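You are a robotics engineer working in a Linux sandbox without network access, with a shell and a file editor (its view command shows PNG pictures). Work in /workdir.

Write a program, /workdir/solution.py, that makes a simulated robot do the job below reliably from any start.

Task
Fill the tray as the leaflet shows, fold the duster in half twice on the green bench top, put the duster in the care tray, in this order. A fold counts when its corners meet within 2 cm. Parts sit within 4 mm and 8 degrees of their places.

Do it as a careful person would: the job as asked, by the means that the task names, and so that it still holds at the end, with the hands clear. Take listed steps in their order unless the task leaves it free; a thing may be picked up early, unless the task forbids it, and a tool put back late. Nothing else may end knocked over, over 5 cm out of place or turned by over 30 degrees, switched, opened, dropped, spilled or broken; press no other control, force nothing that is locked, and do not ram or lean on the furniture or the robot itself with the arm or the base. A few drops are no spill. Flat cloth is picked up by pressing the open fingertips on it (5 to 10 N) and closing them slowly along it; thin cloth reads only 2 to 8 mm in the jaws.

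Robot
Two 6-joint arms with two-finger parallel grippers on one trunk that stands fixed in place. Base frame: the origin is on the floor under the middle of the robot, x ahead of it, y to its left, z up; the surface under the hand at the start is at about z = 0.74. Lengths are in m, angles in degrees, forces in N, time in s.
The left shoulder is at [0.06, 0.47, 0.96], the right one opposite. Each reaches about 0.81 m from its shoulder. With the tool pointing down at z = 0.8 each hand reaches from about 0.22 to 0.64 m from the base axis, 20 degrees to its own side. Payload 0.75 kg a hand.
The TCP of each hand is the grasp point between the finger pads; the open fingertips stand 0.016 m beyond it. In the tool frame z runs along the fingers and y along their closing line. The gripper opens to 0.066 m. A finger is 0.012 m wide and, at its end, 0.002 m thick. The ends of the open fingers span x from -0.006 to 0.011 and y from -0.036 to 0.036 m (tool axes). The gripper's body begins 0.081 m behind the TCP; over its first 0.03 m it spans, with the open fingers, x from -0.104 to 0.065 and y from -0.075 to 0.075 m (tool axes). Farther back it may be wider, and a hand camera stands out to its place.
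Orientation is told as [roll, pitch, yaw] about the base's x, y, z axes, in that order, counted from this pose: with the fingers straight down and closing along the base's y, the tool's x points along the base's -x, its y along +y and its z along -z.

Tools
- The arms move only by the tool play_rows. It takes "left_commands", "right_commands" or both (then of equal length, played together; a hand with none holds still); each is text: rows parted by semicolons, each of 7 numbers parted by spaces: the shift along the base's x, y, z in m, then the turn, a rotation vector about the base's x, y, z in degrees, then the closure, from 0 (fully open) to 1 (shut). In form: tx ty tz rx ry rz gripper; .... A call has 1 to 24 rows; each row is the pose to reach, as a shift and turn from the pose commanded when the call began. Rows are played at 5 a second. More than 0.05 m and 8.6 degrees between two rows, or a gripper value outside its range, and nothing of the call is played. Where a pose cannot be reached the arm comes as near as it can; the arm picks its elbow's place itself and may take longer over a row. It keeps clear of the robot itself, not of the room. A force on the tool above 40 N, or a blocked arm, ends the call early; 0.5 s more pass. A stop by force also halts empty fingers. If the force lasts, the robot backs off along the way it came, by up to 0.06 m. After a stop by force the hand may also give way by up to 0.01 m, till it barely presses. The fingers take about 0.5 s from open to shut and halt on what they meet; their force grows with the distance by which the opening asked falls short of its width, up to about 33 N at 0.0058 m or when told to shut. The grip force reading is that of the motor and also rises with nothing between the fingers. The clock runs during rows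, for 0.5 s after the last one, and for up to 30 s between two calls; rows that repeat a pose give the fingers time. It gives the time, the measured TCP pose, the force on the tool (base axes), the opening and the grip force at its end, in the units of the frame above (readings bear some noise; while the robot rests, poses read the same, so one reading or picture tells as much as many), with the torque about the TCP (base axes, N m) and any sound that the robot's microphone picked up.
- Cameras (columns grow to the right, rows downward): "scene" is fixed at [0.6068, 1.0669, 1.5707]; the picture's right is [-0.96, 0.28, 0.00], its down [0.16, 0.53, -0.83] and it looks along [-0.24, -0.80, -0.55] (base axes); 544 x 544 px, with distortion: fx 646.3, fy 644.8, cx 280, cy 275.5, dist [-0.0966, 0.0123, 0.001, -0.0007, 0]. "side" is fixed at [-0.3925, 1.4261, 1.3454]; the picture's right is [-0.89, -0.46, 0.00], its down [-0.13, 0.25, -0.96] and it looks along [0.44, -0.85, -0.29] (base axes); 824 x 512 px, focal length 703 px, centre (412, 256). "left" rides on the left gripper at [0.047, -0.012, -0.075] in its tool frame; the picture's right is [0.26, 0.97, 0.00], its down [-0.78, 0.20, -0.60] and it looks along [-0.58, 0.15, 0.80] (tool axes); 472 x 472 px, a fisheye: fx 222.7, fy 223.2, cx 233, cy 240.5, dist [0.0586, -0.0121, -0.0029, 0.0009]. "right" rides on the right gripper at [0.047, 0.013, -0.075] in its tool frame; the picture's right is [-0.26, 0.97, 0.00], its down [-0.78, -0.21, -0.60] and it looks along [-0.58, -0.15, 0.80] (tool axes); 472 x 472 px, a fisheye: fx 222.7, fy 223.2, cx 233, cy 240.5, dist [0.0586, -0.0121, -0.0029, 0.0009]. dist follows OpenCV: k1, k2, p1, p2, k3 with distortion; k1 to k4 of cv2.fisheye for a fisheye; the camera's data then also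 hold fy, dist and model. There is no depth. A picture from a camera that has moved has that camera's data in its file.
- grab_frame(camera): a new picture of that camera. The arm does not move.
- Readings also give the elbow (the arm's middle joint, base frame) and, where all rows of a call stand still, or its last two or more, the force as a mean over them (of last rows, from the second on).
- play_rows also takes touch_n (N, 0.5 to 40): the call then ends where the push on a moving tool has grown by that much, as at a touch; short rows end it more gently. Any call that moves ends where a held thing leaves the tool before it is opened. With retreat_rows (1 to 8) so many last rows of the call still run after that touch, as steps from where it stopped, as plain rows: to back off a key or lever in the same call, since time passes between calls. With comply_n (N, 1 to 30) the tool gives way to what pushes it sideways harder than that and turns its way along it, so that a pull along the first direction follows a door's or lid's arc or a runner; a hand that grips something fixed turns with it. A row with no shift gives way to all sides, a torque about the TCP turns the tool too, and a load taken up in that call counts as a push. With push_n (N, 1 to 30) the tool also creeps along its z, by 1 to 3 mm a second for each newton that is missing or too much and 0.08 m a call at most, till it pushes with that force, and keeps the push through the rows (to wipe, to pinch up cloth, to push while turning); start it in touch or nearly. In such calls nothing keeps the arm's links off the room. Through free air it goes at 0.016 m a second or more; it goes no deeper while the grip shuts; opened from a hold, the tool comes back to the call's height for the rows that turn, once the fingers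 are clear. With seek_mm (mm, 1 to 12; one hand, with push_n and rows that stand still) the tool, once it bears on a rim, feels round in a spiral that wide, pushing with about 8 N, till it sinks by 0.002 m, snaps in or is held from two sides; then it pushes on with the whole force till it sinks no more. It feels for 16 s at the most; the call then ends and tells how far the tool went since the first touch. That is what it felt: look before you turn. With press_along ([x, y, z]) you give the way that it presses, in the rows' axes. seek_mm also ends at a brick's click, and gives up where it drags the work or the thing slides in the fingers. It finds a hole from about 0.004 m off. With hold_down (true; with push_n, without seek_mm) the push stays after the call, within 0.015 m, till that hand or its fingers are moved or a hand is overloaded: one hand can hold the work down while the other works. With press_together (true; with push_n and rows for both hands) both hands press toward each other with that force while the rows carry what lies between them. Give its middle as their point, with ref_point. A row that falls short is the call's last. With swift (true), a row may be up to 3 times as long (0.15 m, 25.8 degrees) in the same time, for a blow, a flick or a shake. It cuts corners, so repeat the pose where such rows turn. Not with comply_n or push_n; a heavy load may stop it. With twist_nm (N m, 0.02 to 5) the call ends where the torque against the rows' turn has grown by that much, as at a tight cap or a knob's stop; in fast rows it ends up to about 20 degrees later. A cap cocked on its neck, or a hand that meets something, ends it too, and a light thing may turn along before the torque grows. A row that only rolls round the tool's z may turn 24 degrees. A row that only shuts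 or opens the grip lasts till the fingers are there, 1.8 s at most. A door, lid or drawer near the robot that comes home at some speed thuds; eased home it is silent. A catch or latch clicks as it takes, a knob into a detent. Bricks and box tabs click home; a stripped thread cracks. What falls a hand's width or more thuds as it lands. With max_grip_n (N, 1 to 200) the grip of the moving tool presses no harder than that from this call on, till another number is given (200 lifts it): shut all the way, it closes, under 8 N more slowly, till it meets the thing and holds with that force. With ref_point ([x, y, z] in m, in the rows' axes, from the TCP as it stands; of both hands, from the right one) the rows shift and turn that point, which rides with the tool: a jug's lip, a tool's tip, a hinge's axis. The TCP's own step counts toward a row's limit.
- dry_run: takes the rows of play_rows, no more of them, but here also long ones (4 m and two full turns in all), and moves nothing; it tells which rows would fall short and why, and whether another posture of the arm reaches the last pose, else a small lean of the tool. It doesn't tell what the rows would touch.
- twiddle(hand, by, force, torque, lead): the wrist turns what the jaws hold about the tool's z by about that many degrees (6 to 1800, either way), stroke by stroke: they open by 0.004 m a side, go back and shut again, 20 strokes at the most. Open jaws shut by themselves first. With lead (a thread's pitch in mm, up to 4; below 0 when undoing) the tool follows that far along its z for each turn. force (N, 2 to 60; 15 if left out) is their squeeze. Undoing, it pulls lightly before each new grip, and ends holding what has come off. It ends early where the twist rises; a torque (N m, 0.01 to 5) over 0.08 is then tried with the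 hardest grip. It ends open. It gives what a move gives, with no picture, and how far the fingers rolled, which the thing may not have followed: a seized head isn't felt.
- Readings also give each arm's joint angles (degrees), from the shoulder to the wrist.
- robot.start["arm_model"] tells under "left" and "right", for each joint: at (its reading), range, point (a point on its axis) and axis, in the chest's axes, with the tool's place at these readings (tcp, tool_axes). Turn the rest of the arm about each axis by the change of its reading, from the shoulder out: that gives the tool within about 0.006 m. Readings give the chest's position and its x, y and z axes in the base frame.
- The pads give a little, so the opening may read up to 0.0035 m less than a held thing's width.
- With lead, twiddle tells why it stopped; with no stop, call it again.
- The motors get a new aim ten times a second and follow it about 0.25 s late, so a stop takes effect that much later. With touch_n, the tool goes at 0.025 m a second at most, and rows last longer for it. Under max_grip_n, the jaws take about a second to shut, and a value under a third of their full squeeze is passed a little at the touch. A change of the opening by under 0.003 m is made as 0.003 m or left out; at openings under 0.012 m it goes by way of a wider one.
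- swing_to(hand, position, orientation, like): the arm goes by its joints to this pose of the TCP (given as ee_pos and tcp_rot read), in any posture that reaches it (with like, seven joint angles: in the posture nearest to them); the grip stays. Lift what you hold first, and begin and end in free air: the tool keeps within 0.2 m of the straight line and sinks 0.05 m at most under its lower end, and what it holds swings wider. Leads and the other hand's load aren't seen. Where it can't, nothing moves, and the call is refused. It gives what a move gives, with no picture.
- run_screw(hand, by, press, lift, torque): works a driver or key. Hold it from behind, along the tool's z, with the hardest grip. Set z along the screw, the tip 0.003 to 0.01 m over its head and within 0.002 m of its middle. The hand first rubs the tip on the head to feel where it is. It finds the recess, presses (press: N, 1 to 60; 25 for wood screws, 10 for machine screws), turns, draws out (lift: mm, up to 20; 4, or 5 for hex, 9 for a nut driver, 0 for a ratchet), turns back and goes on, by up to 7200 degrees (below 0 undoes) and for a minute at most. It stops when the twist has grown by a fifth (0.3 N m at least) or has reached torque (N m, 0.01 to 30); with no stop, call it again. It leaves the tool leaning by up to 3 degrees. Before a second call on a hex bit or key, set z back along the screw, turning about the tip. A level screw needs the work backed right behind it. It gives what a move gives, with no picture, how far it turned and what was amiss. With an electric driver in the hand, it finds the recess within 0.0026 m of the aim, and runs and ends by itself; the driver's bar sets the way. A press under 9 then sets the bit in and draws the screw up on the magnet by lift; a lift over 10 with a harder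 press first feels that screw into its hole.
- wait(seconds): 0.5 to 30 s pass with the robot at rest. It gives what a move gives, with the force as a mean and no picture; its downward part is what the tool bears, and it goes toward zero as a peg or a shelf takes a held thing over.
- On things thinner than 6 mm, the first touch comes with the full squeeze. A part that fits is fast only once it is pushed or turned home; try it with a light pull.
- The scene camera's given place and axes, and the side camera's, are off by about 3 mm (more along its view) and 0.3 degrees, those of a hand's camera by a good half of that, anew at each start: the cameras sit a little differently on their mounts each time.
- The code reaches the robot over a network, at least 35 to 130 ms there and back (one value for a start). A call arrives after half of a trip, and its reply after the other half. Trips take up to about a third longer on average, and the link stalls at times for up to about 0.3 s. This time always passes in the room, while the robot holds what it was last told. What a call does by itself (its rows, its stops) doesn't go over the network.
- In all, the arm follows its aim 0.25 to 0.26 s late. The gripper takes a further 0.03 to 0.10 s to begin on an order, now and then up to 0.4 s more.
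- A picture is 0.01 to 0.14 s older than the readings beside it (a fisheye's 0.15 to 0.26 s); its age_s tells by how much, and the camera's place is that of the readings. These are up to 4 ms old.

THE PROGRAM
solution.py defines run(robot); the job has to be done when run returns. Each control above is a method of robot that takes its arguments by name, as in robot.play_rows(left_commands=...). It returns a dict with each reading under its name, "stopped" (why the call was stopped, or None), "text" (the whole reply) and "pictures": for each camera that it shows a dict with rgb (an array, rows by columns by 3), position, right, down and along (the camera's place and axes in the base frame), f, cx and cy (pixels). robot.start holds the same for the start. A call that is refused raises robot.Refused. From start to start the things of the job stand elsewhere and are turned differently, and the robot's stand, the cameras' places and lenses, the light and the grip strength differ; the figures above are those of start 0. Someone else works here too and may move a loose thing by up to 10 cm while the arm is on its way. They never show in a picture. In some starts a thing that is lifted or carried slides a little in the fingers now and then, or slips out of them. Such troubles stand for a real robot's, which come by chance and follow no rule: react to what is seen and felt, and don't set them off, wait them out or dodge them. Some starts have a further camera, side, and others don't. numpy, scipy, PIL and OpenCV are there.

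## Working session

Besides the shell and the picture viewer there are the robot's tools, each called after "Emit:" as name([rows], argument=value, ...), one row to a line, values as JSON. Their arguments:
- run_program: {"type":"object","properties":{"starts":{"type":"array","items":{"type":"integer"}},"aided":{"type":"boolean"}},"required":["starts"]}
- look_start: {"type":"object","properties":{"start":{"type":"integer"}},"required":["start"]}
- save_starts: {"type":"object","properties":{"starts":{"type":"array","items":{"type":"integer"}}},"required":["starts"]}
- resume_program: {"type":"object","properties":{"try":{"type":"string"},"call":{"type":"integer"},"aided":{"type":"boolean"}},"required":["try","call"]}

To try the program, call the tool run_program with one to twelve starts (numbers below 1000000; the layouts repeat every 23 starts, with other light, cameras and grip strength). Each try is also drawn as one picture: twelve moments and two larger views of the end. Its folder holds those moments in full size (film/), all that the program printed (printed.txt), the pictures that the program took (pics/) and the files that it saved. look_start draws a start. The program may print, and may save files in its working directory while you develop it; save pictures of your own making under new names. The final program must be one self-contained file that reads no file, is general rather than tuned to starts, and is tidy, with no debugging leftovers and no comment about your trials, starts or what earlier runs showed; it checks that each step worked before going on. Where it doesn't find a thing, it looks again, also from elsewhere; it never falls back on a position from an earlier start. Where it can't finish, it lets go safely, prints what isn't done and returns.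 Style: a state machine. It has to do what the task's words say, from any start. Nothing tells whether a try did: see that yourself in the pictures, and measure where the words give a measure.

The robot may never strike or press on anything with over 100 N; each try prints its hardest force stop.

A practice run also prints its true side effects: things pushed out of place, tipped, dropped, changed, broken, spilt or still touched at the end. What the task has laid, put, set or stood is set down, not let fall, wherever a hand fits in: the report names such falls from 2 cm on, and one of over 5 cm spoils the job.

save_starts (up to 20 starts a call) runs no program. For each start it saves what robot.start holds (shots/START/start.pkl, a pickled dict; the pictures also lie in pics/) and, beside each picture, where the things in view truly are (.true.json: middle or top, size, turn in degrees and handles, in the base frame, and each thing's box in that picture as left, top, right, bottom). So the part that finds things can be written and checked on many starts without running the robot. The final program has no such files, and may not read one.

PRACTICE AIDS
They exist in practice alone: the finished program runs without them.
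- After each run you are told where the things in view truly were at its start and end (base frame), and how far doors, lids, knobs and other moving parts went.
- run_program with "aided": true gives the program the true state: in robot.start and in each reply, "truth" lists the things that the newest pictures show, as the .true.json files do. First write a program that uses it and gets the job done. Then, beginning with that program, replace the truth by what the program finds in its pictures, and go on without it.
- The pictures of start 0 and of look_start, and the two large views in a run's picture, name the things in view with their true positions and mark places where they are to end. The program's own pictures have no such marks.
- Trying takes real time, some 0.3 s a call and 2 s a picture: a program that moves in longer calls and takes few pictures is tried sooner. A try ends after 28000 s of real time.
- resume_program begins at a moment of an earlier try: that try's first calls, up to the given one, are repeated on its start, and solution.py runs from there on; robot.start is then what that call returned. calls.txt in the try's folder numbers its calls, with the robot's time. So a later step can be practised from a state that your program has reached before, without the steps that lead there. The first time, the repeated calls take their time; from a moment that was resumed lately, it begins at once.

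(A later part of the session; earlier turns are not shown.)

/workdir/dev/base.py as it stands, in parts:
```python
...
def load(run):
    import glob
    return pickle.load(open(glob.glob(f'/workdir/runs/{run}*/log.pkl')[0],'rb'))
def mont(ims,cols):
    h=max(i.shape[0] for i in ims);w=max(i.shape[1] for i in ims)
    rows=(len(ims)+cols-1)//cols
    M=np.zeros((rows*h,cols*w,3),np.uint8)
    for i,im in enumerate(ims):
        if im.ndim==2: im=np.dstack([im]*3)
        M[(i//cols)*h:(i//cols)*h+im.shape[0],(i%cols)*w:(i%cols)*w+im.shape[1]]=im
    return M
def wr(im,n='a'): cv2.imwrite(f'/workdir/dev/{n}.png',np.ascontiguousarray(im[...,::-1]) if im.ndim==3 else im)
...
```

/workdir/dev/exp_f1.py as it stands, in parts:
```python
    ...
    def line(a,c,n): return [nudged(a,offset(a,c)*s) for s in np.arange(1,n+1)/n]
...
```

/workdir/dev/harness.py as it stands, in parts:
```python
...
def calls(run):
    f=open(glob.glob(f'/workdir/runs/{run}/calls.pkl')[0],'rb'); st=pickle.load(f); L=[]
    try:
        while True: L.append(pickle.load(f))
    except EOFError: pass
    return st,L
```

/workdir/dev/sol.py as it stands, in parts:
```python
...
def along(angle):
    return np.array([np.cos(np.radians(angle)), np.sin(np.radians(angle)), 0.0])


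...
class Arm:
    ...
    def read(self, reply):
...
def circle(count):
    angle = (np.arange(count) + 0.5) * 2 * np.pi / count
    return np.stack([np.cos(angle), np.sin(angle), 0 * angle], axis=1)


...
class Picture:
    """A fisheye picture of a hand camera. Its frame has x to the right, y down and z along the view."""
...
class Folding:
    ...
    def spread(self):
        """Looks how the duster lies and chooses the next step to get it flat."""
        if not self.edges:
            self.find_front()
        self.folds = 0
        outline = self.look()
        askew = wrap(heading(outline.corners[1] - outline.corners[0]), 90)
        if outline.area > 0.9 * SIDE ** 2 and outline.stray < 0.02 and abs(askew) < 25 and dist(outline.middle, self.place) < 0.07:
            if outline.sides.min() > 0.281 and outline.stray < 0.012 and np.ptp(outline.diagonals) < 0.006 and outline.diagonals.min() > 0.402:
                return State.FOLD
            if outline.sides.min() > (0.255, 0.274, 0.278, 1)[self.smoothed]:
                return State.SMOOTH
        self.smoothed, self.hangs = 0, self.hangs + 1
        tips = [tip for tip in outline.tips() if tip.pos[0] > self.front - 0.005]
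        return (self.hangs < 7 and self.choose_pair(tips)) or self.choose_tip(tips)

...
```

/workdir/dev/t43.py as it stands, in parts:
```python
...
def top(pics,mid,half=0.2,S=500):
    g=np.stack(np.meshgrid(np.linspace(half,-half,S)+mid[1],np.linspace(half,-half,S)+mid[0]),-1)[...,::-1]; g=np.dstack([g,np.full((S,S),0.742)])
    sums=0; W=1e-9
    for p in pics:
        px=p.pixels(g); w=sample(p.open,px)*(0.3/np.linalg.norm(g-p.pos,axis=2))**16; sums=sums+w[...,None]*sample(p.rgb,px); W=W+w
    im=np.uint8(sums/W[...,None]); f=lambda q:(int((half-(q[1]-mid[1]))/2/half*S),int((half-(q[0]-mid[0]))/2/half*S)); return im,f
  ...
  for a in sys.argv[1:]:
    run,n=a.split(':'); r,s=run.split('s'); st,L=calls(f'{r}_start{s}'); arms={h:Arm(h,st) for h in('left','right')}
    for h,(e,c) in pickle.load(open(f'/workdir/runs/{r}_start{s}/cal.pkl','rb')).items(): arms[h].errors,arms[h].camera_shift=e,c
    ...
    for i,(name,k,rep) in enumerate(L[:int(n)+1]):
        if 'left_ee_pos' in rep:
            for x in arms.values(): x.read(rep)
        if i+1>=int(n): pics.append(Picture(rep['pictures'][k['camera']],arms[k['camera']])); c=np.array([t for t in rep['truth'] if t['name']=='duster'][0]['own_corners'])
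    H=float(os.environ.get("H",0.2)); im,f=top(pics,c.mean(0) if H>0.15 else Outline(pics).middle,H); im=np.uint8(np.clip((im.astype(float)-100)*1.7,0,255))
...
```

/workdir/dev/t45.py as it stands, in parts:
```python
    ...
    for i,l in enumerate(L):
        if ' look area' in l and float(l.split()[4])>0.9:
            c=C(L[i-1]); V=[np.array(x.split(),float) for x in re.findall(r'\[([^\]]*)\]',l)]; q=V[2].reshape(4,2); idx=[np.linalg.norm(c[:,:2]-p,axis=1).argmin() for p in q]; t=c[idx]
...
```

View /workdir/dev/a.png

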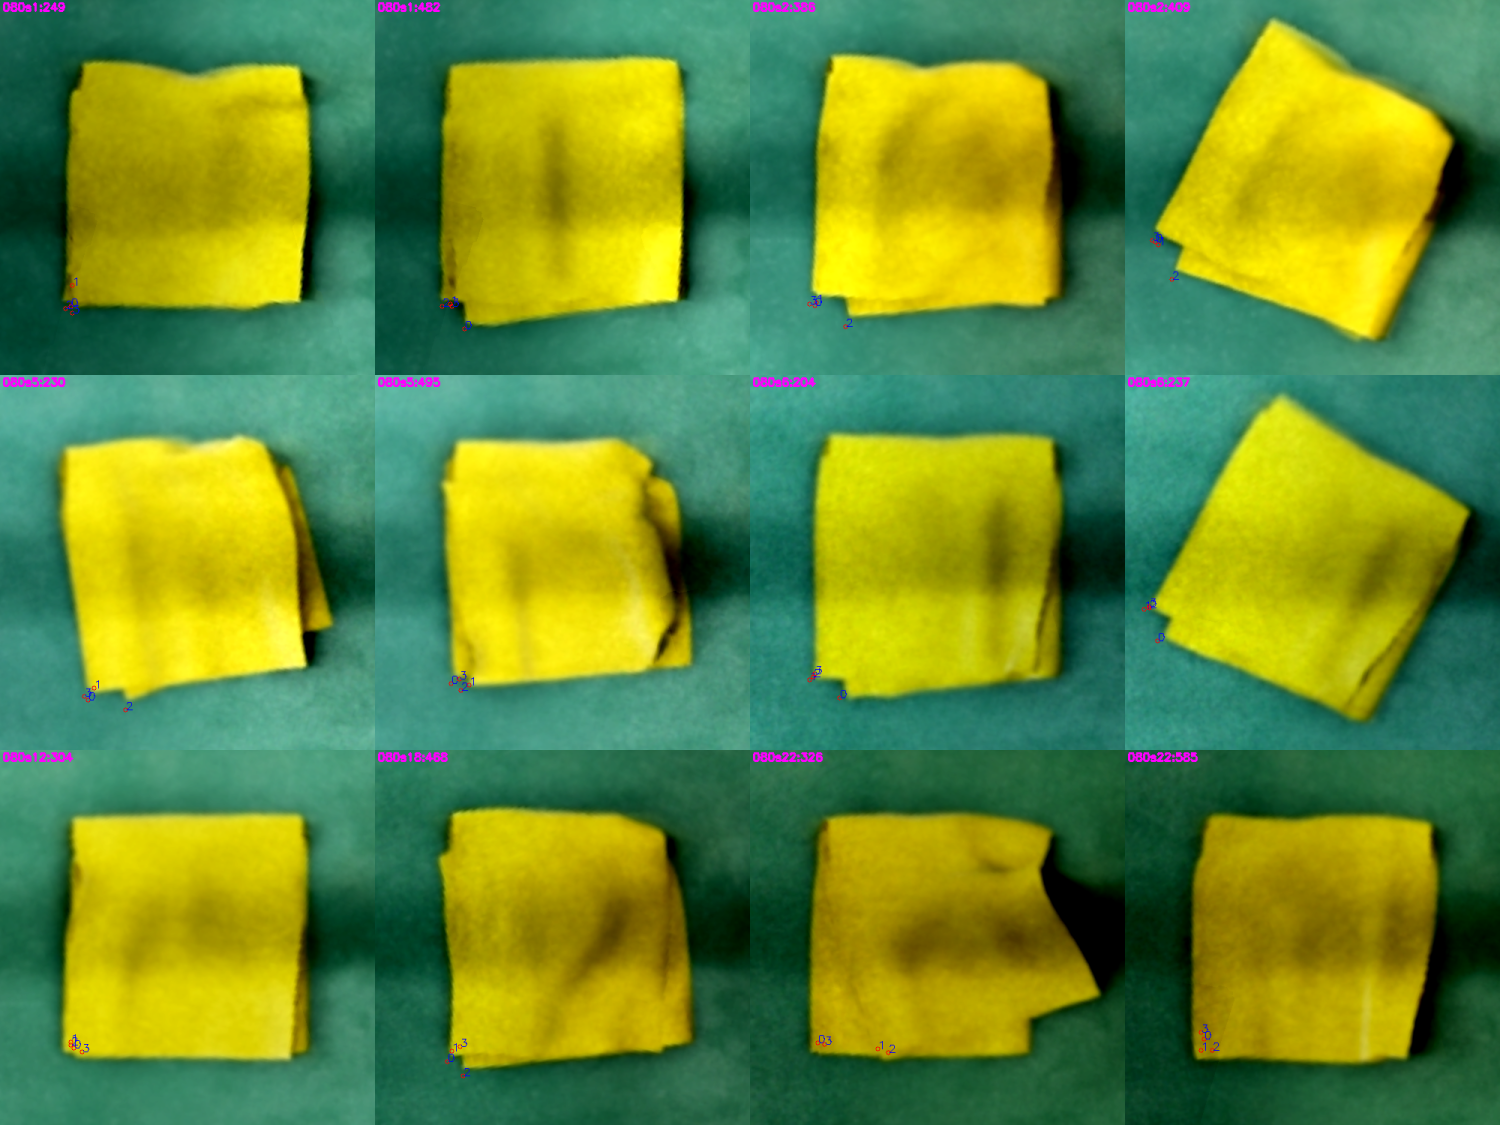

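```bash
cd /workdir/dev; cat > t49.py <<'E'
"""all looks of a run with the next pinch: t49.py run from to"""
from t43 import *
import re
ims=[]
for a in sys.argv[1:]:
    run,lo,hi=a.split(':'); r,s=run.split('s'); d=f'{r}_start{s}'; st,L=calls(d); arms={h:Arm(h,st) for h in('left','right')}
    for h,(e,c) in pickle.load(open(f'/workdir/runs/{d}/cal.pkl','rb')).items(): arms[h].errors,arms[h].camera_shift=e,c
    lines=open(f'/workdir/runs/{d}/log.txt').read().splitlines()
    for j,l in enumerate(lines):
        if ' look area' not in l: continue
        n=int(l.split()[0])
        if not int(lo)<=n<=int(hi): continue
        pics=[]
        for i in (n-2,n-1):
            for q in range(i,i-4,-1):
                if 'left_ee_pos' in L[q][2]:
                    for x in arms.values(): x.read(L[q][2])
                    break
            name,k,rep=L[i]; pics.append(Picture(rep['pictures'][k['camera']],arms[k['camera']])); t=[t for t in rep['truth'] if t['name']=='duster']
            if t: c=np.array(t[0]['own_corners'])
        im,f=top(pics,np.array([0.42,0.03]),0.25,375); im=np.uint8(np.clip((im.astype(float)-70)*1.4,0,255)); tag=''
        for q,p in enumerate(c): cv2.circle(im,f(p),3,(255,0,0),-1); cv2.putText(im,str(q),f(p),0,0.5,(0,0,255),1)
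        for m in lines[j+1:j+6]:
            if 'choose_pair' in m: tag=m.split()[-1][0]+m.split()[-2]
            if ' press ' in m:
                for x,y,yaw in re.findall(r'\[\s*(-?\d+)\.\s+(-?\d+)\.\s*\](-?\d+)',m):
                    p=np.array([float(x),float(y),0])/1e3; v=0.021*along(float(yaw)+90); cv2.line(im,f(p-v),f(p+v),(255,0,255),2)
                break
        cv2.putText(im,'%s:%d %s'%(run,n,tag),(3,14),0,0.5,(255,255,255),1); ims.append(cv2.resize(im,(300,300),interpolation=cv2.INTER_AREA))
wr(mont(ims,5))
E
python t49.py 080s4:90:430 080s16:90:400
```

```text
(no output)
```

View /workdir/dev/a.png

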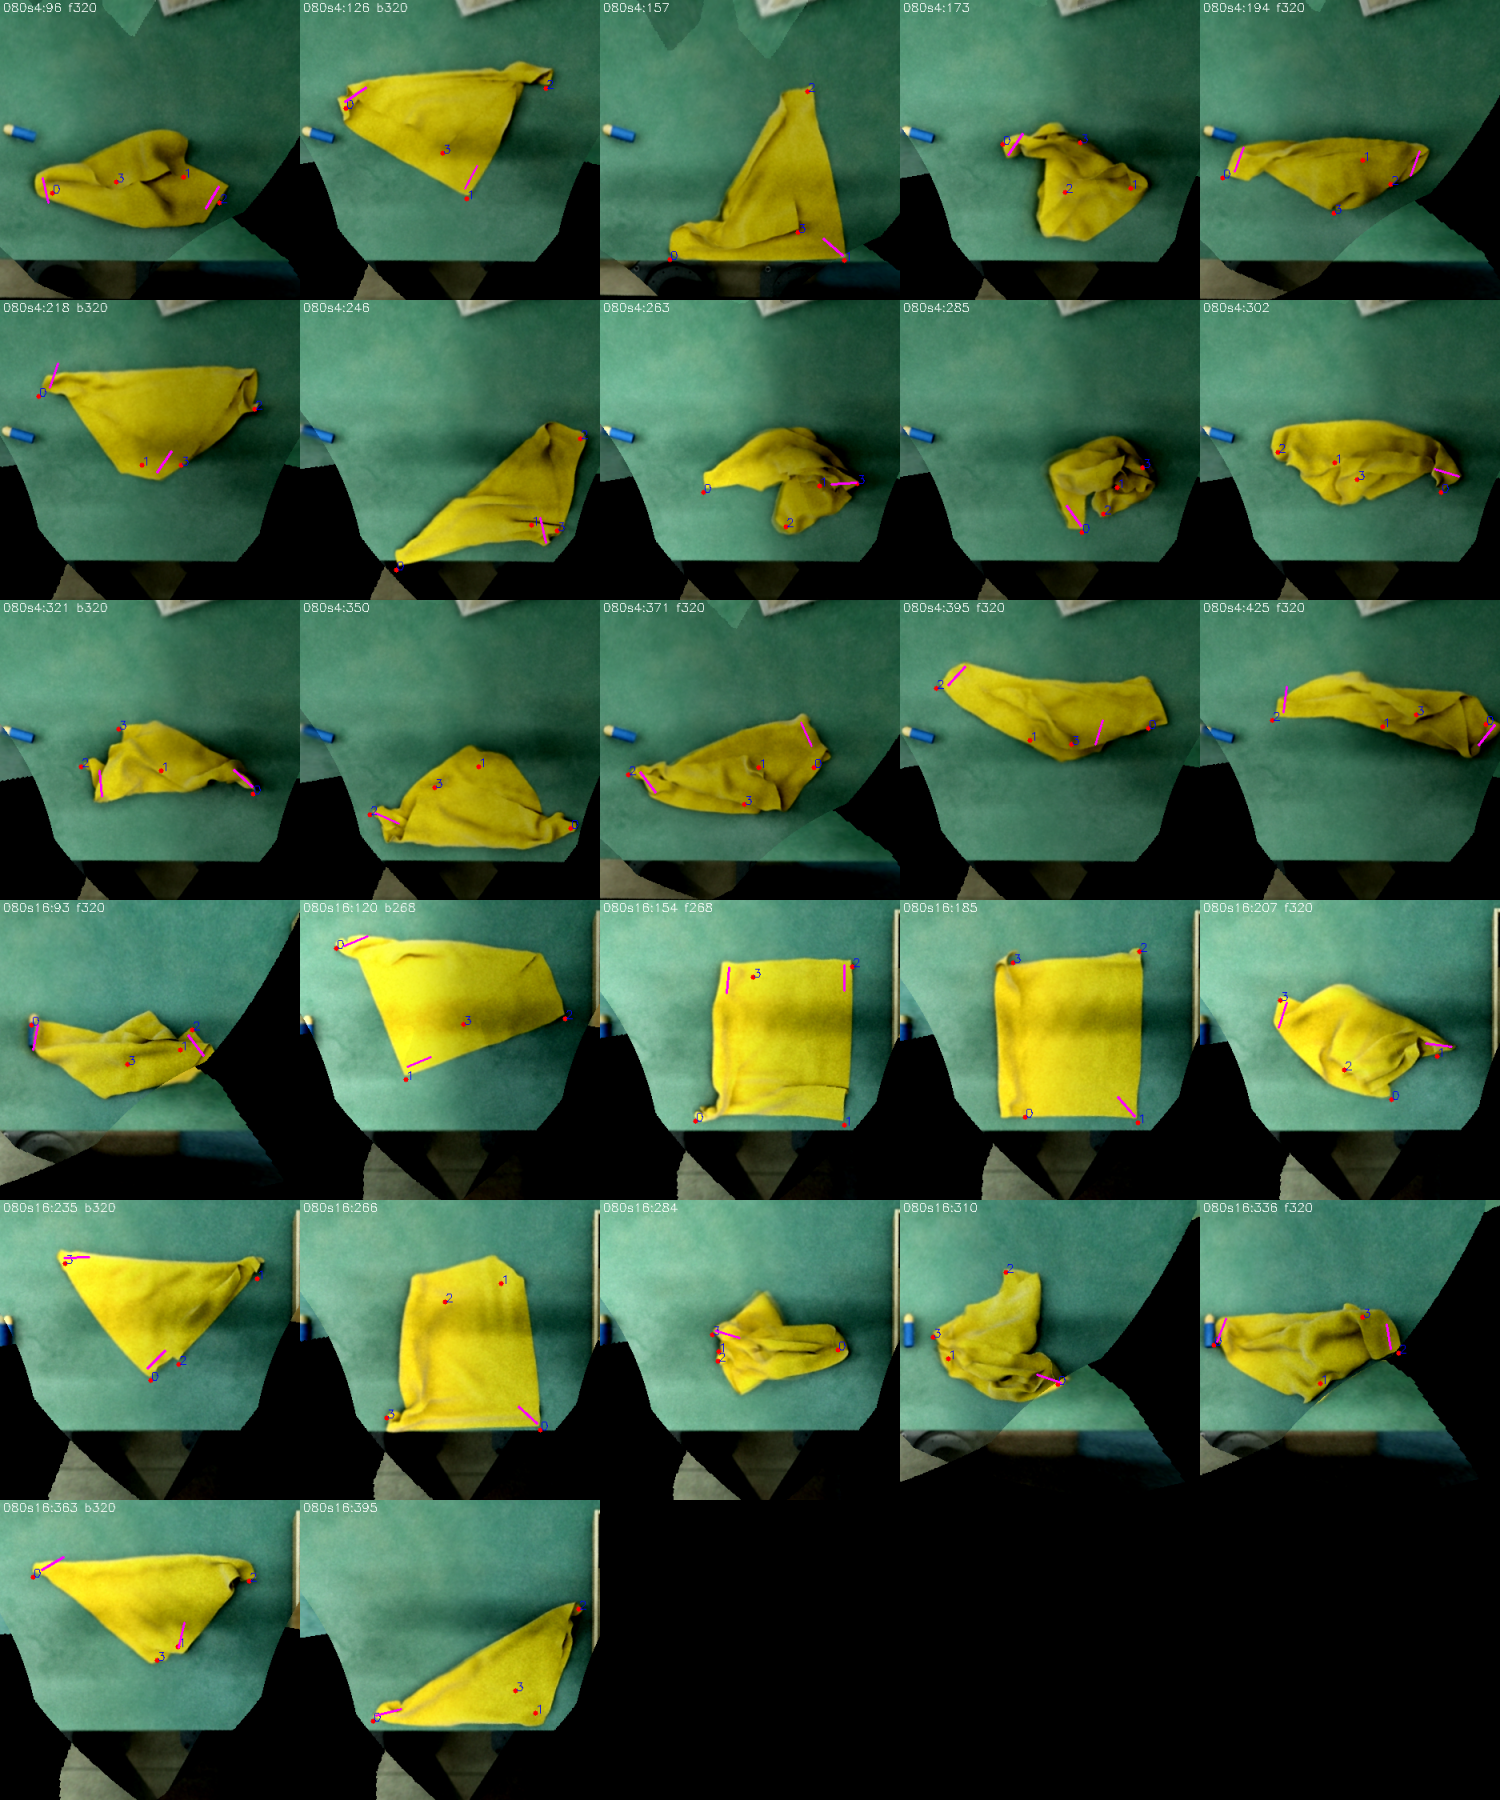

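```bash
cd /workdir; wc -l src/*.py; cat src/s5_cloth.py
```

```text
   211 src/s1_core.py
   204 src/s1b_shapes.py
   455 src/s2_body.py
   130 src/s3_site.py
   123 src/s3b_outline.py
   293 src/s4_parts.py
   157 src/s4b_handling.py
   326 src/s5_cloth.py
    33 src/s9_main.py
  1932 total


class Folding:
    """Spreads the duster, folds it and puts it into the tray.

    Limp cloth is laid flat by drawing it up over the bench's front edge; spreading and both folds make use of that."""

    # The fingertips' ways for laying the hanging duster down: x from the front edge, and height.
    LAY_FORTH = [(-0.03, 0.33), (-0.03, 0.17), (0.07, 0.16), (0.18, 0.08), (0.245, 0.025), (0.275, 0.008)]
    LAY_BACK = [(0.34, 0.32), (0.345, 0.265), (0.24, 0.195), (0.16, 0.12), (0.09, 0.04), (0.06, 0.008)]
    FOLDS = [((0.014, 0.014), (15, 15), 10), ((0.014, 0.016), (22, 36), 10)]   # each hand's inset and lean; the push

    def __init__(self, body, site):
        self.body, self.site, self.hands = body, site, Handling(body)
        self.left, self.right = body.arms
        self.outline = self.spot = None
        self.edges = []           # sightings of the bench's front edge
        self.plan = None          # what the next state is to work on
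        self.held = []            # where the hands let go of the duster after the last hang
        self.smoothed = self.hangs = self.reviews = 0
        self.folds = 0
        self.facing = 0.0         # the heading of the last crease's side
        self.random = np.random.default_rng(0)

    @property
    def front(self):
        """The x of the bench's front edge."""
        return float(np.median(self.edges))

    @property
    def place(self):
        """The middle of the spot where the duster is spread."""
        tray = apply(self.site.tray.frame, np.array([[1, 1, 0], [-1, 1, 0]]) * np.r_[TRAY.HALF, 0])
        return at((self.front + 0.03 + SIDE / 2, max(0.0, tray[:, 1].max() + SIDE / 2 + 0.05)))

    def both(self):
        return zip(self.body.arms, (1, -1))

    @staticmethod
    def leaning(arm, pos, yaw, least=0):
        """The fingertips at pos, leaning away from the shoulder as far as the reach asks."""
        poses = [over(pos, yaw, lean, arm.azimuth(pos)) for lean in range(least, 81, 2)]
        return next((hand for hand in poses if arm.stretch(hand) < arm.LONGEST - 0.005), poses[-1])

    @staticmethod
    def level(arm, pos, closing):
        """A pose with both fingertips on the bench at pos and the closing line near a heading; None if out of reach."""
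        azimuth = arm.azimuth(pos)
        side = wrap(closing - 90 - azimuth, 180)
        for share in (1, 0.8, 0.6, 0.4, 0.2, 0):
            for lean in range(0, int(25 + 20 * (1 - share * abs(side) / 90)), 2):
                hand = over(pos, azimuth + share * side, lean)
                if arm.reaches(hand) and arm.reaches(shifted(hand, UP * 0.06)):
                    return hand
        return None

    def find_front(self):
        """Has both hands look down on the bench's front edge."""
        for x, yaw in ((0.3, 10), (0.35, 40), (0.27, -20), (0.4, 0)):
            self.body.go({arm: [raised(arm.pose, 0.15), (tool(at((x, 0.17 * side), 0.2), -yaw * side), FULL_OPEN)] for arm, side in self.both()}, rest=2)
            self.edges += [x for arm in self.body.arms for x in [self.body.picture(arm).find_bench_edge()] if x is not None]
            if len(self.edges) > 1:
                return
        raise Setback("the bench's edge was not found")

    def look(self):
        """Looks the duster over from above with both hands, till its whole outline is known."""
        body, pictures, spot = self.body, [], self.spot
        if spot is None:
            seen = self.site.CELLS[self.site.yellow]
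            spot = np.median(seen, axis=0) if len(seen) else (0.45, 0.1)
        for attempt, yaw in enumerate((80, 50, 85, 20, 80)):
            middle = at((np.clip(spot[0], 0.32, 0.52), np.clip(spot[1], -0.3, 0.3)), 0.26)
            body.go({arm: [raised(arm.pose, 0.12), (self.leaning(arm, middle + [0, 0.12 * side, 0], -yaw * side, 16), FULL_OPEN)]
                     for arm, side in self.both()}, rest=2)
            pictures += [body.picture(arm) for arm in body.arms]
            self.outline = outline = Outline(pictures)
            if not outline.found:
                spot = (0.42, 0.25 * (-1) ** attempt)
            elif len(outline.unseen):
                spot = (outline.middle + outline.unseen.mean(axis=0)) / 2
            else:
                break
        if not outline.found:
            raise Setback("the duster was not found on the bench")
        self.spot = outline.middle
        return outline

    def spread(self):
        """Looks how the duster lies and chooses the next step to get it flat."""
        if not self.edges:
            self.find_front()
        self.folds = 0
        outline = self.look()
        askew = wrap(heading(outline.corners[1] - outline.corners[0]), 90)
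        if outline.area > 0.9 * SIDE ** 2 and outline.stray < 0.02 and abs(askew) < 25 and dist(outline.middle, self.place) < 0.07:
            if outline.sides.min() > 0.281 and outline.stray < 0.012 and np.ptp(outline.diagonals) < 0.006 and outline.diagonals.min() > 0.402:
                return State.FOLD
            if outline.sides.min() > (0.255, 0.274, 0.278, 1)[self.smoothed]:
                return State.SMOOTH
        self.smoothed, self.hangs = 0, self.hangs + 1
        tips = [tip for tip in outline.tips() if tip.pos[0] > self.front - 0.005]
        return (self.hangs < 7 and self.choose_pair(tips)) or self.choose_tip(tips)

    def choose_pair(self, tips):
        """Plans to hang the duster by the two tips that are most likely neighbouring corners, and not by the same two again."""
        chance = {tip: (tip.odds + 0.08) * self.random.uniform(0.7, 1) for tip in tips}
        again = {tip: any(dist(tip.pos, spot) < 0.08 for spot in self.held) for tip in tips}
        across = 0.5 if self.outline.area < 0.4 * SIDE ** 2 else 0
        pairs = [(chance[a] * chance[b] * np.interp(dist(a.pos, b.pos) / SIDE, [0.55, 0.85, 1.05, 1.15], [0, 1, 1, across])
                  * (0.03 if again[a] and again[b] else 1), a, b) for a in tips for b in tips if 20 < heading(a.pos - b.pos) < 160]
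        for worth, a, b in sorted(pairs, key=lambda pair: -pair[0]):
            pinches = {self.left: self.corner_pinch(self.left, a, b), self.right: self.corner_pinch(self.right, b, a)}
            if worth > 0.015 and all(pinches.values()) and not clash(*(hand for hand, _ in pinches.values())):
                whole = self.outline.area > 0.6 * SIDE ** 2 or (self.outline.bow(a, b) < 0.015 and 0.9 < dist(a.pos, b.pos) / SIDE < 1.05)
                beyond = np.cross(self.outline.middle - b.pos, unit(a.pos - b.pos))[2] > 0.04
                self.plan = pinches, SIDE - 0.02 if whole else 0.32, beyond
                return State.HANG
        return None

    def corner_pinch(self, arm, tip, other):
        """The pose for a pinch at a tip, and the turn that leaves it untwisted on the way to the other; None if out of reach.

        At a true corner the ridge is to run toward the other hand: the duster then hangs flat, and flaps fall open."""
        half = np.sign(wrap(tip.inward - heading(other.pos - tip.pos))) * min(tip.angles[1] / 2, 45)
        edge, flank = tip.inward - half, tip.inward + half
        spot = tip.pos + (0.029 * along(flank) + 0.012 * along(edge) if abs(half) > 32 else 0.028 * along(tip.inward))
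        hand = self.level(arm, spot, flank if abs(half) > 32 else tip.inward)
        return None if hand is None or spot[0] < self.front + 0.012 else (hand, wrap(-90 * np.sign(arm.shoulder[1]) - edge))

    def choose_tip(self, tips):
        """Plans to drag the duster by one tip."""
        singles = [((tip.odds + 0.05) * self.random.uniform(0.6, 1) * (tilt(hand) - 80), arm, hand) for arm in self.body.arms for tip in tips
                   for hand in [self.level(arm, tip.pos + 0.026 * along(tip.inward), tip.inward)] if hand is not None]
        if not singles:
            raise Setback("the duster is out of reach")
        self.plan = max(singles, key=lambda single: single[0])[1:]
        return State.DRAG

    def take(self, hands, opening, push=Handling.PUSH):
        for arm in self.body.arms:
            if arm not in hands:
                self.body.park(arm)
        self.body.go({arm: [raised(arm.pose, 0.12), (shifted(hand, UP * 0.09), opening)] for arm, hand in hands.items()})
        self.hands.pinch(hands, opening, push)

    def draw_out(self, arm):
        """Lets the duster hang from one hand and lays it along the bench."""
        self.spot, self.held, self.hangs, side = self.place, [], 0, np.sign(arm.shoulder[1])
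        course = [(-0.13, 0.42), (-0.13, 0.42), (-0.13, 0.38), (-0.06, 0.23), (0.05, 0.09), (0.16 + 0.04 * side, 0.02)]
        spots = [at(self.spot + [-0.03, side * y, 0], height) for y, height in course]
        first = fingertips(arm) + UP * np.clip(BENCH_Z + 0.3 - arm.pos[2], 0, 0.2)
        self.body.move({arm: [self.leaning(arm, first, heading(arm.pose[:3, 1]) - 90)]
                        + [self.leaning(arm, spot, arm.azimuth(spot)) for spot in spots]}, step=0.03, rest=1)
        self.hands.release([arm])

    def drag(self):
        arm, hand = self.plan
        self.take({arm: hand}, 0.04, 8)
        self.draw_out(arm)
        return State.SPREAD

    def hang(self):
        """Lets the duster hang from both hands, stretches it, and lays it down on the side of the hands where it lay."""
        (pinches, most, beyond), arms = self.plan, self.body.arms
        self.take({arm: pinches[arm][0] for arm in arms}, 0.042, 10 if self.outline.area > 0.6 * SIDE ** 2 else 8)
        self.spot = self.place
        across = fingertips(self.left) - fingertips(self.right)
        start, span, turned = fingertips(self.right) + across / 2, dist(across[:2], 0), wrap(90 - heading(across))
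        first = {arm: arm.azimuth(arm.pos) + wrap(heading(arm.pose[:3, 1]) - 90 - arm.azimuth(arm.pos)) for arm in arms}
        last = {arm: side * np.clip(side * (first[arm] + pinches[arm][1]), -92, 15) for arm, side in self.both()}

        def paths(course):
            for lean in (0, 12, 24, 36):
                ways = {arm: [self.leaning(arm, middle + side * span / 2 * along(90 - turned * (1 - share)), first[arm] + share * (last[arm] - first[arm]), lean)
                              for middle, share in course] for arm, side in self.both()}
                if not any(map(clash, *ways.values())):
                    break
            return ways

        span = min(span, most)
        top = at((self.front + (0.2 if beyond else 0.08), self.spot[1]), 0.33)
        self.hands.carry(paths([(start + UP * 0.12, 0)] + [(at(start, 0.26) * (1 - s) + top * s, s) for s in (0.25, 0.5, 0.75, 1)]), step=0.03)
        span = self.hands.stretch(most)
        self.spot = self.spot + [0, max(0, span - 0.26) / 2, 0]
        lay = paths([(at((self.front + x, self.spot[1]), height), 1) for x, height in (self.LAY_BACK if beyond else self.LAY_FORTH)])
        flat = {arm: self.level(arm, apply(lay[arm][-1], FINGERTIPS[:3, 3]), last[arm] + 90) for arm in arms}
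        flat = {arm: lay[arm][-1] if hand is None or dist(offset(hand, lay[arm][-1])[3:], 0) > 45 else hand for arm, hand in flat.items()}
        self.hands.carry(lay if clash(*flat.values()) else {arm: lay[arm][:-1] + [flat[arm]] for arm in arms}, step=0.025)
        self.held = [fingertips(arm) for arm in arms]
        self.hands.level(arms, 6)
        outward = {arm: np.array([-1 if beyond else 1, side, 0]) for arm, side in self.both()}
        closing = {arm: unit(arm.pose[:3, 1] * [1, 1, 0]) for arm in arms}
        self.hands.stroke(arms, 0.05, 6, {arm: 0.022 * closing[arm] * np.sign(closing[arm] @ outward[arm]) for arm in arms})
        self.hands.lift(arms, 0.06)
        return State.SPREAD

    def smooth(self):
        """Draws out a short side or the shorter diagonal, since only a true square folds with its corners together."""
        outline, self.smoothed = self.outline, self.smoothed + 1
        ends = outline.points[outline.diagonals.argmin()::2]
        lack = min(0.413, outline.diagonals.max() + 0.004 * (np.ptp(outline.diagonals) < 0.006)) - outline.diagonals.min()
        if 0.29 - outline.sides.min() > max(lack, 0.008):
            ends, lack = np.roll(outline.points, -outline.sides.argmin(), axis=0)[:2], 0.29 - outline.sides.min()
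        spots = [end + 0.03 * unit(outline.middle - end) for end in ends]
        spots = min(spots, spots[::-1], key=lambda pair: max(dist(arm.shoulder, spot) for arm, spot in zip(self.body.arms, pair)))
        options = [{arm: self.leaning(arm, spot, arm.azimuth(spot), lean) for arm, spot in zip(self.body.arms, spots)} for lean in (10, 25, 40)]
        self.hands.draw_apart(next((hands for hands in options if not clash(*hands.values())), options[-1]), min(lack, 0.03))
        return State.SPREAD

    def slide(self):
        """Turns the folded duster and takes it to its place."""
        middle = self.outline.middle
        arm = self.left if middle[1] > -0.03 else self.right
        self.body.park(self.body.other(arm))
        self.spot, self.facing = self.place + [0.01, 0, 0], self.facing + self.plan
        self.hands.slide(arm, middle, self.spot, self.plan)
        return State.REVIEW

    def abreast(self, span, leans, course):
        """Paths for the hands side by side, facing each other. The course gives x from the front edge, height and most pitch."""
        def hand(arm, side, lean, x, height, most):
            spot = at((self.front + x, self.place[1] + side * span / 2), height)
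            poses = [pose(spot, turn([0, pitch, 0])) @ over(np.zeros(3), -90 * side, lean) for pitch in range(most, -1, -5)]
            return next((frame for frame in poses if arm.bends_to(frame)), poses[-1])

        return {arm: [hand(arm, side, lean, *point) for point in course] for (arm, side), lean in zip(self.both(), leans)}

    def fold(self):
        """Lifts the duster by its middle line, so that the halves hang together, and lays both the same way."""
        body, hands, arms = self.body, self.hands, self.body.arms
        insets, leans, push = self.FOLDS[self.folds]
        sides = {arm: self.outline.side(90 * side) for arm, side in self.both()}
        body.go({arm: [over((a + b) / 2 + UP * 0.13, heading(b - a) + 90, lean - 5)] for (arm, (a, b)), lean in zip(sides.items(), leans)}, rest=2)
        close = {arm: Outline([body.picture(arm)]) for arm in arms}
        frames = [close[arm].measure(*sides[arm]) if close[arm].found else None for arm in arms]
        if any(frame is None for frame in frames):
            raise Setback("the duster no longer lies as it did")
        if self.folds:
            frames[1] = frames[0] @ pose([0, apply(inverse(frames[0]), frames[1][:3, 3])[1], 0], turn(UP * 180))
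        hands.pinch({arm: over(apply(frame, [0, inset, 0]), heading(frame[:3, 1]), lean)
                     for arm, frame, inset, lean in zip(arms, frames, insets, leans)}, FULL_OPEN, push, neat=True)
        span = dist(fingertips(self.left), fingertips(self.right))
        hands.carry({arm: [shifted(arm.pose, UP * 0.12)] for arm in arms})
        hands.carry(self.abreast(span, leans, [(0.08, 0.16, 0)]), step=0.025)
        span = hands.stretch(span if self.folds else SIDE - sum(insets) + 0.004)
        course = [(-0.03, 0.16, 10), (-0.03, 0.075, 15), (0.03, 0.07, 25), (0.09, 0.05, 35), (0.145, 0.02, 35), (0.17, 0.008, 35), (0.18, 0.003, 35)]
        hands.carry(self.abreast(span, leans, course), step=0.018)
        hands.release(arms, 0.022, np.array([1.3, 0, 0]))
        self.folds, self.facing, self.spot = self.folds + 1, 0.0, at((self.front + 0.13, self.place[1]))
        self.held, self.hangs, self.smoothed, self.reviews = [], 0, 0, 0
        return State.REVIEW

    def peel(self):
        """Takes the top layer of a badly folded duster by its open corner and shakes the folds out."""
        start, end = self.outline.side(self.facing + 180)
        corner = start if self.folds == 2 else max(start, end, key=lambda point: point[1])
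        inward = heading(self.outline.middle - corner)
        self.folds, hand = 0, self.level(self.left, corner + 0.03 * along(inward), inward)
        if hand is None:
            return State.SPREAD
        self.take({self.left: hand}, 0.036, 7)
        self.draw_out(self.left)
        return State.SPREAD

    def review(self):
        """Looks whether the last fold is good, and what comes next."""
        outline, self.reviews = self.look(), self.reviews + 1
        misfit = outline.misfit(SIDE / self.folds, SIDE / 2)
        if misfit > 0.06:
            return State.SPREAD
        if self.reviews > 5 or (self.folds == 1 and misfit > (0.0135 if self.reviews == 1 else 0.022)):
            return State.PEEL
        if self.folds == 2:
            corner, step, breadth = outline.stack(self.facing)
            self.plan = corner, step
            return State.PEEL if breadth > 0.16 or dist(step, 0) > 0.04 else State.TIDY if dist(step, 0) > 0.009 else State.STOW
        start, end = outline.side(self.facing)
        self.facing = heading(end - start) - 90
        self.plan = np.clip(wrap(-90 - self.facing), -105, 105)
        return State.SLIDE if abs(self.plan) > 18 or dist(outline.middle, self.place) > 0.06 else State.FOLD

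    def tidy(self):
        """Pushes a corner that stands out of the folded duster back to the others."""
        corner, step = self.plan
        self.body.park(self.right)
        spot = corner + 0.003 * along(self.facing) + 0.007 * along(self.facing - 90)
        self.hands.nudge(self.left, over(spot, self.facing - 90, 10), 0.9 * step)
        return State.REVIEW

    def stow(self):
        """Takes the folded duster by its closed corner, which ties all layers, and draws it into the tray."""
        body, site, arm = self.body, self.site, self.right
        body.park(self.left)
        body.travel(arm, tool(apply(site.tray.frame, [0, 0, 0.22]), 0, 5))
        site.look(arm, hunt=True)
        corner = self.outline.side(self.facing)[0]
        inward = unit(self.outline.middle - corner)
        yaw = heading(inward) - 90
        self.take({arm: over(corner + 0.028 * inward, yaw, 15)}, 0.05)
        course = [(-0.078, 0.205, 0.075), (-0.078, 0.145, 0.075), (-0.043, 0.075, 0.06), (-0.008, 0.005, 0.04), (0.017, -0.045, 0.02), (0.027, -0.06, 0.008)]
        self.hands.carry({arm: [over(fingertips(arm) + UP * 0.035, yaw, 15)] + [site.tray.frame @ over(spot, 35, 15) for spot in course]}, step=0.018)
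        self.hands.release([arm], 0.03)
        return State.CONFIRM

    def confirm(self):
        self.body.travel(self.right, tool(apply(self.site.tray.frame, [0, 0, 0.2]), 0, 0))
        self.body.picture(self.right)
        return State.DONE

    def recover(self):
        """After a setback: lays down what the hands have lifted, clears them, and starts from a new look."""
        body = self.body
        holding = [arm for arm in body.arms if self.hands.holds(arm) and arm.aim_width == 0]
        if any(fingertips(arm)[2] > BENCH_Z + 0.05 or fingertips(arm)[0] < self.front + 0.02 for arm in holding):
            ahead = max(0.0, self.front + 0.1 - min(fingertips(arm)[0] for arm in body.arms))
            body.move({arm: [raised(arm.pose, 0.16), shifted(raised(arm.pose, 0.16), [ahead, 0, 0])] for arm in body.arms}, step=0.03)
            body.grip({body.other(holding[0]): FULL_OPEN}, rest=2)
            body.park(body.other(holding[0]))
            self.draw_out(holding[0])
            self.folds = 0
        elif holding:
            body.shift({arm: [UP * (BENCH_Z + 0.012 - fingertips(arm)[2])] * 2 for arm in holding})
        body.grip({arm: FULL_OPEN for arm in body.arms}, rest=2)
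        body.move({arm: [raised(arm.pose, 0.15)] for arm in body.arms}, step=0.025)
        return State.REVIEW if self.folds else State.SPREAD
```

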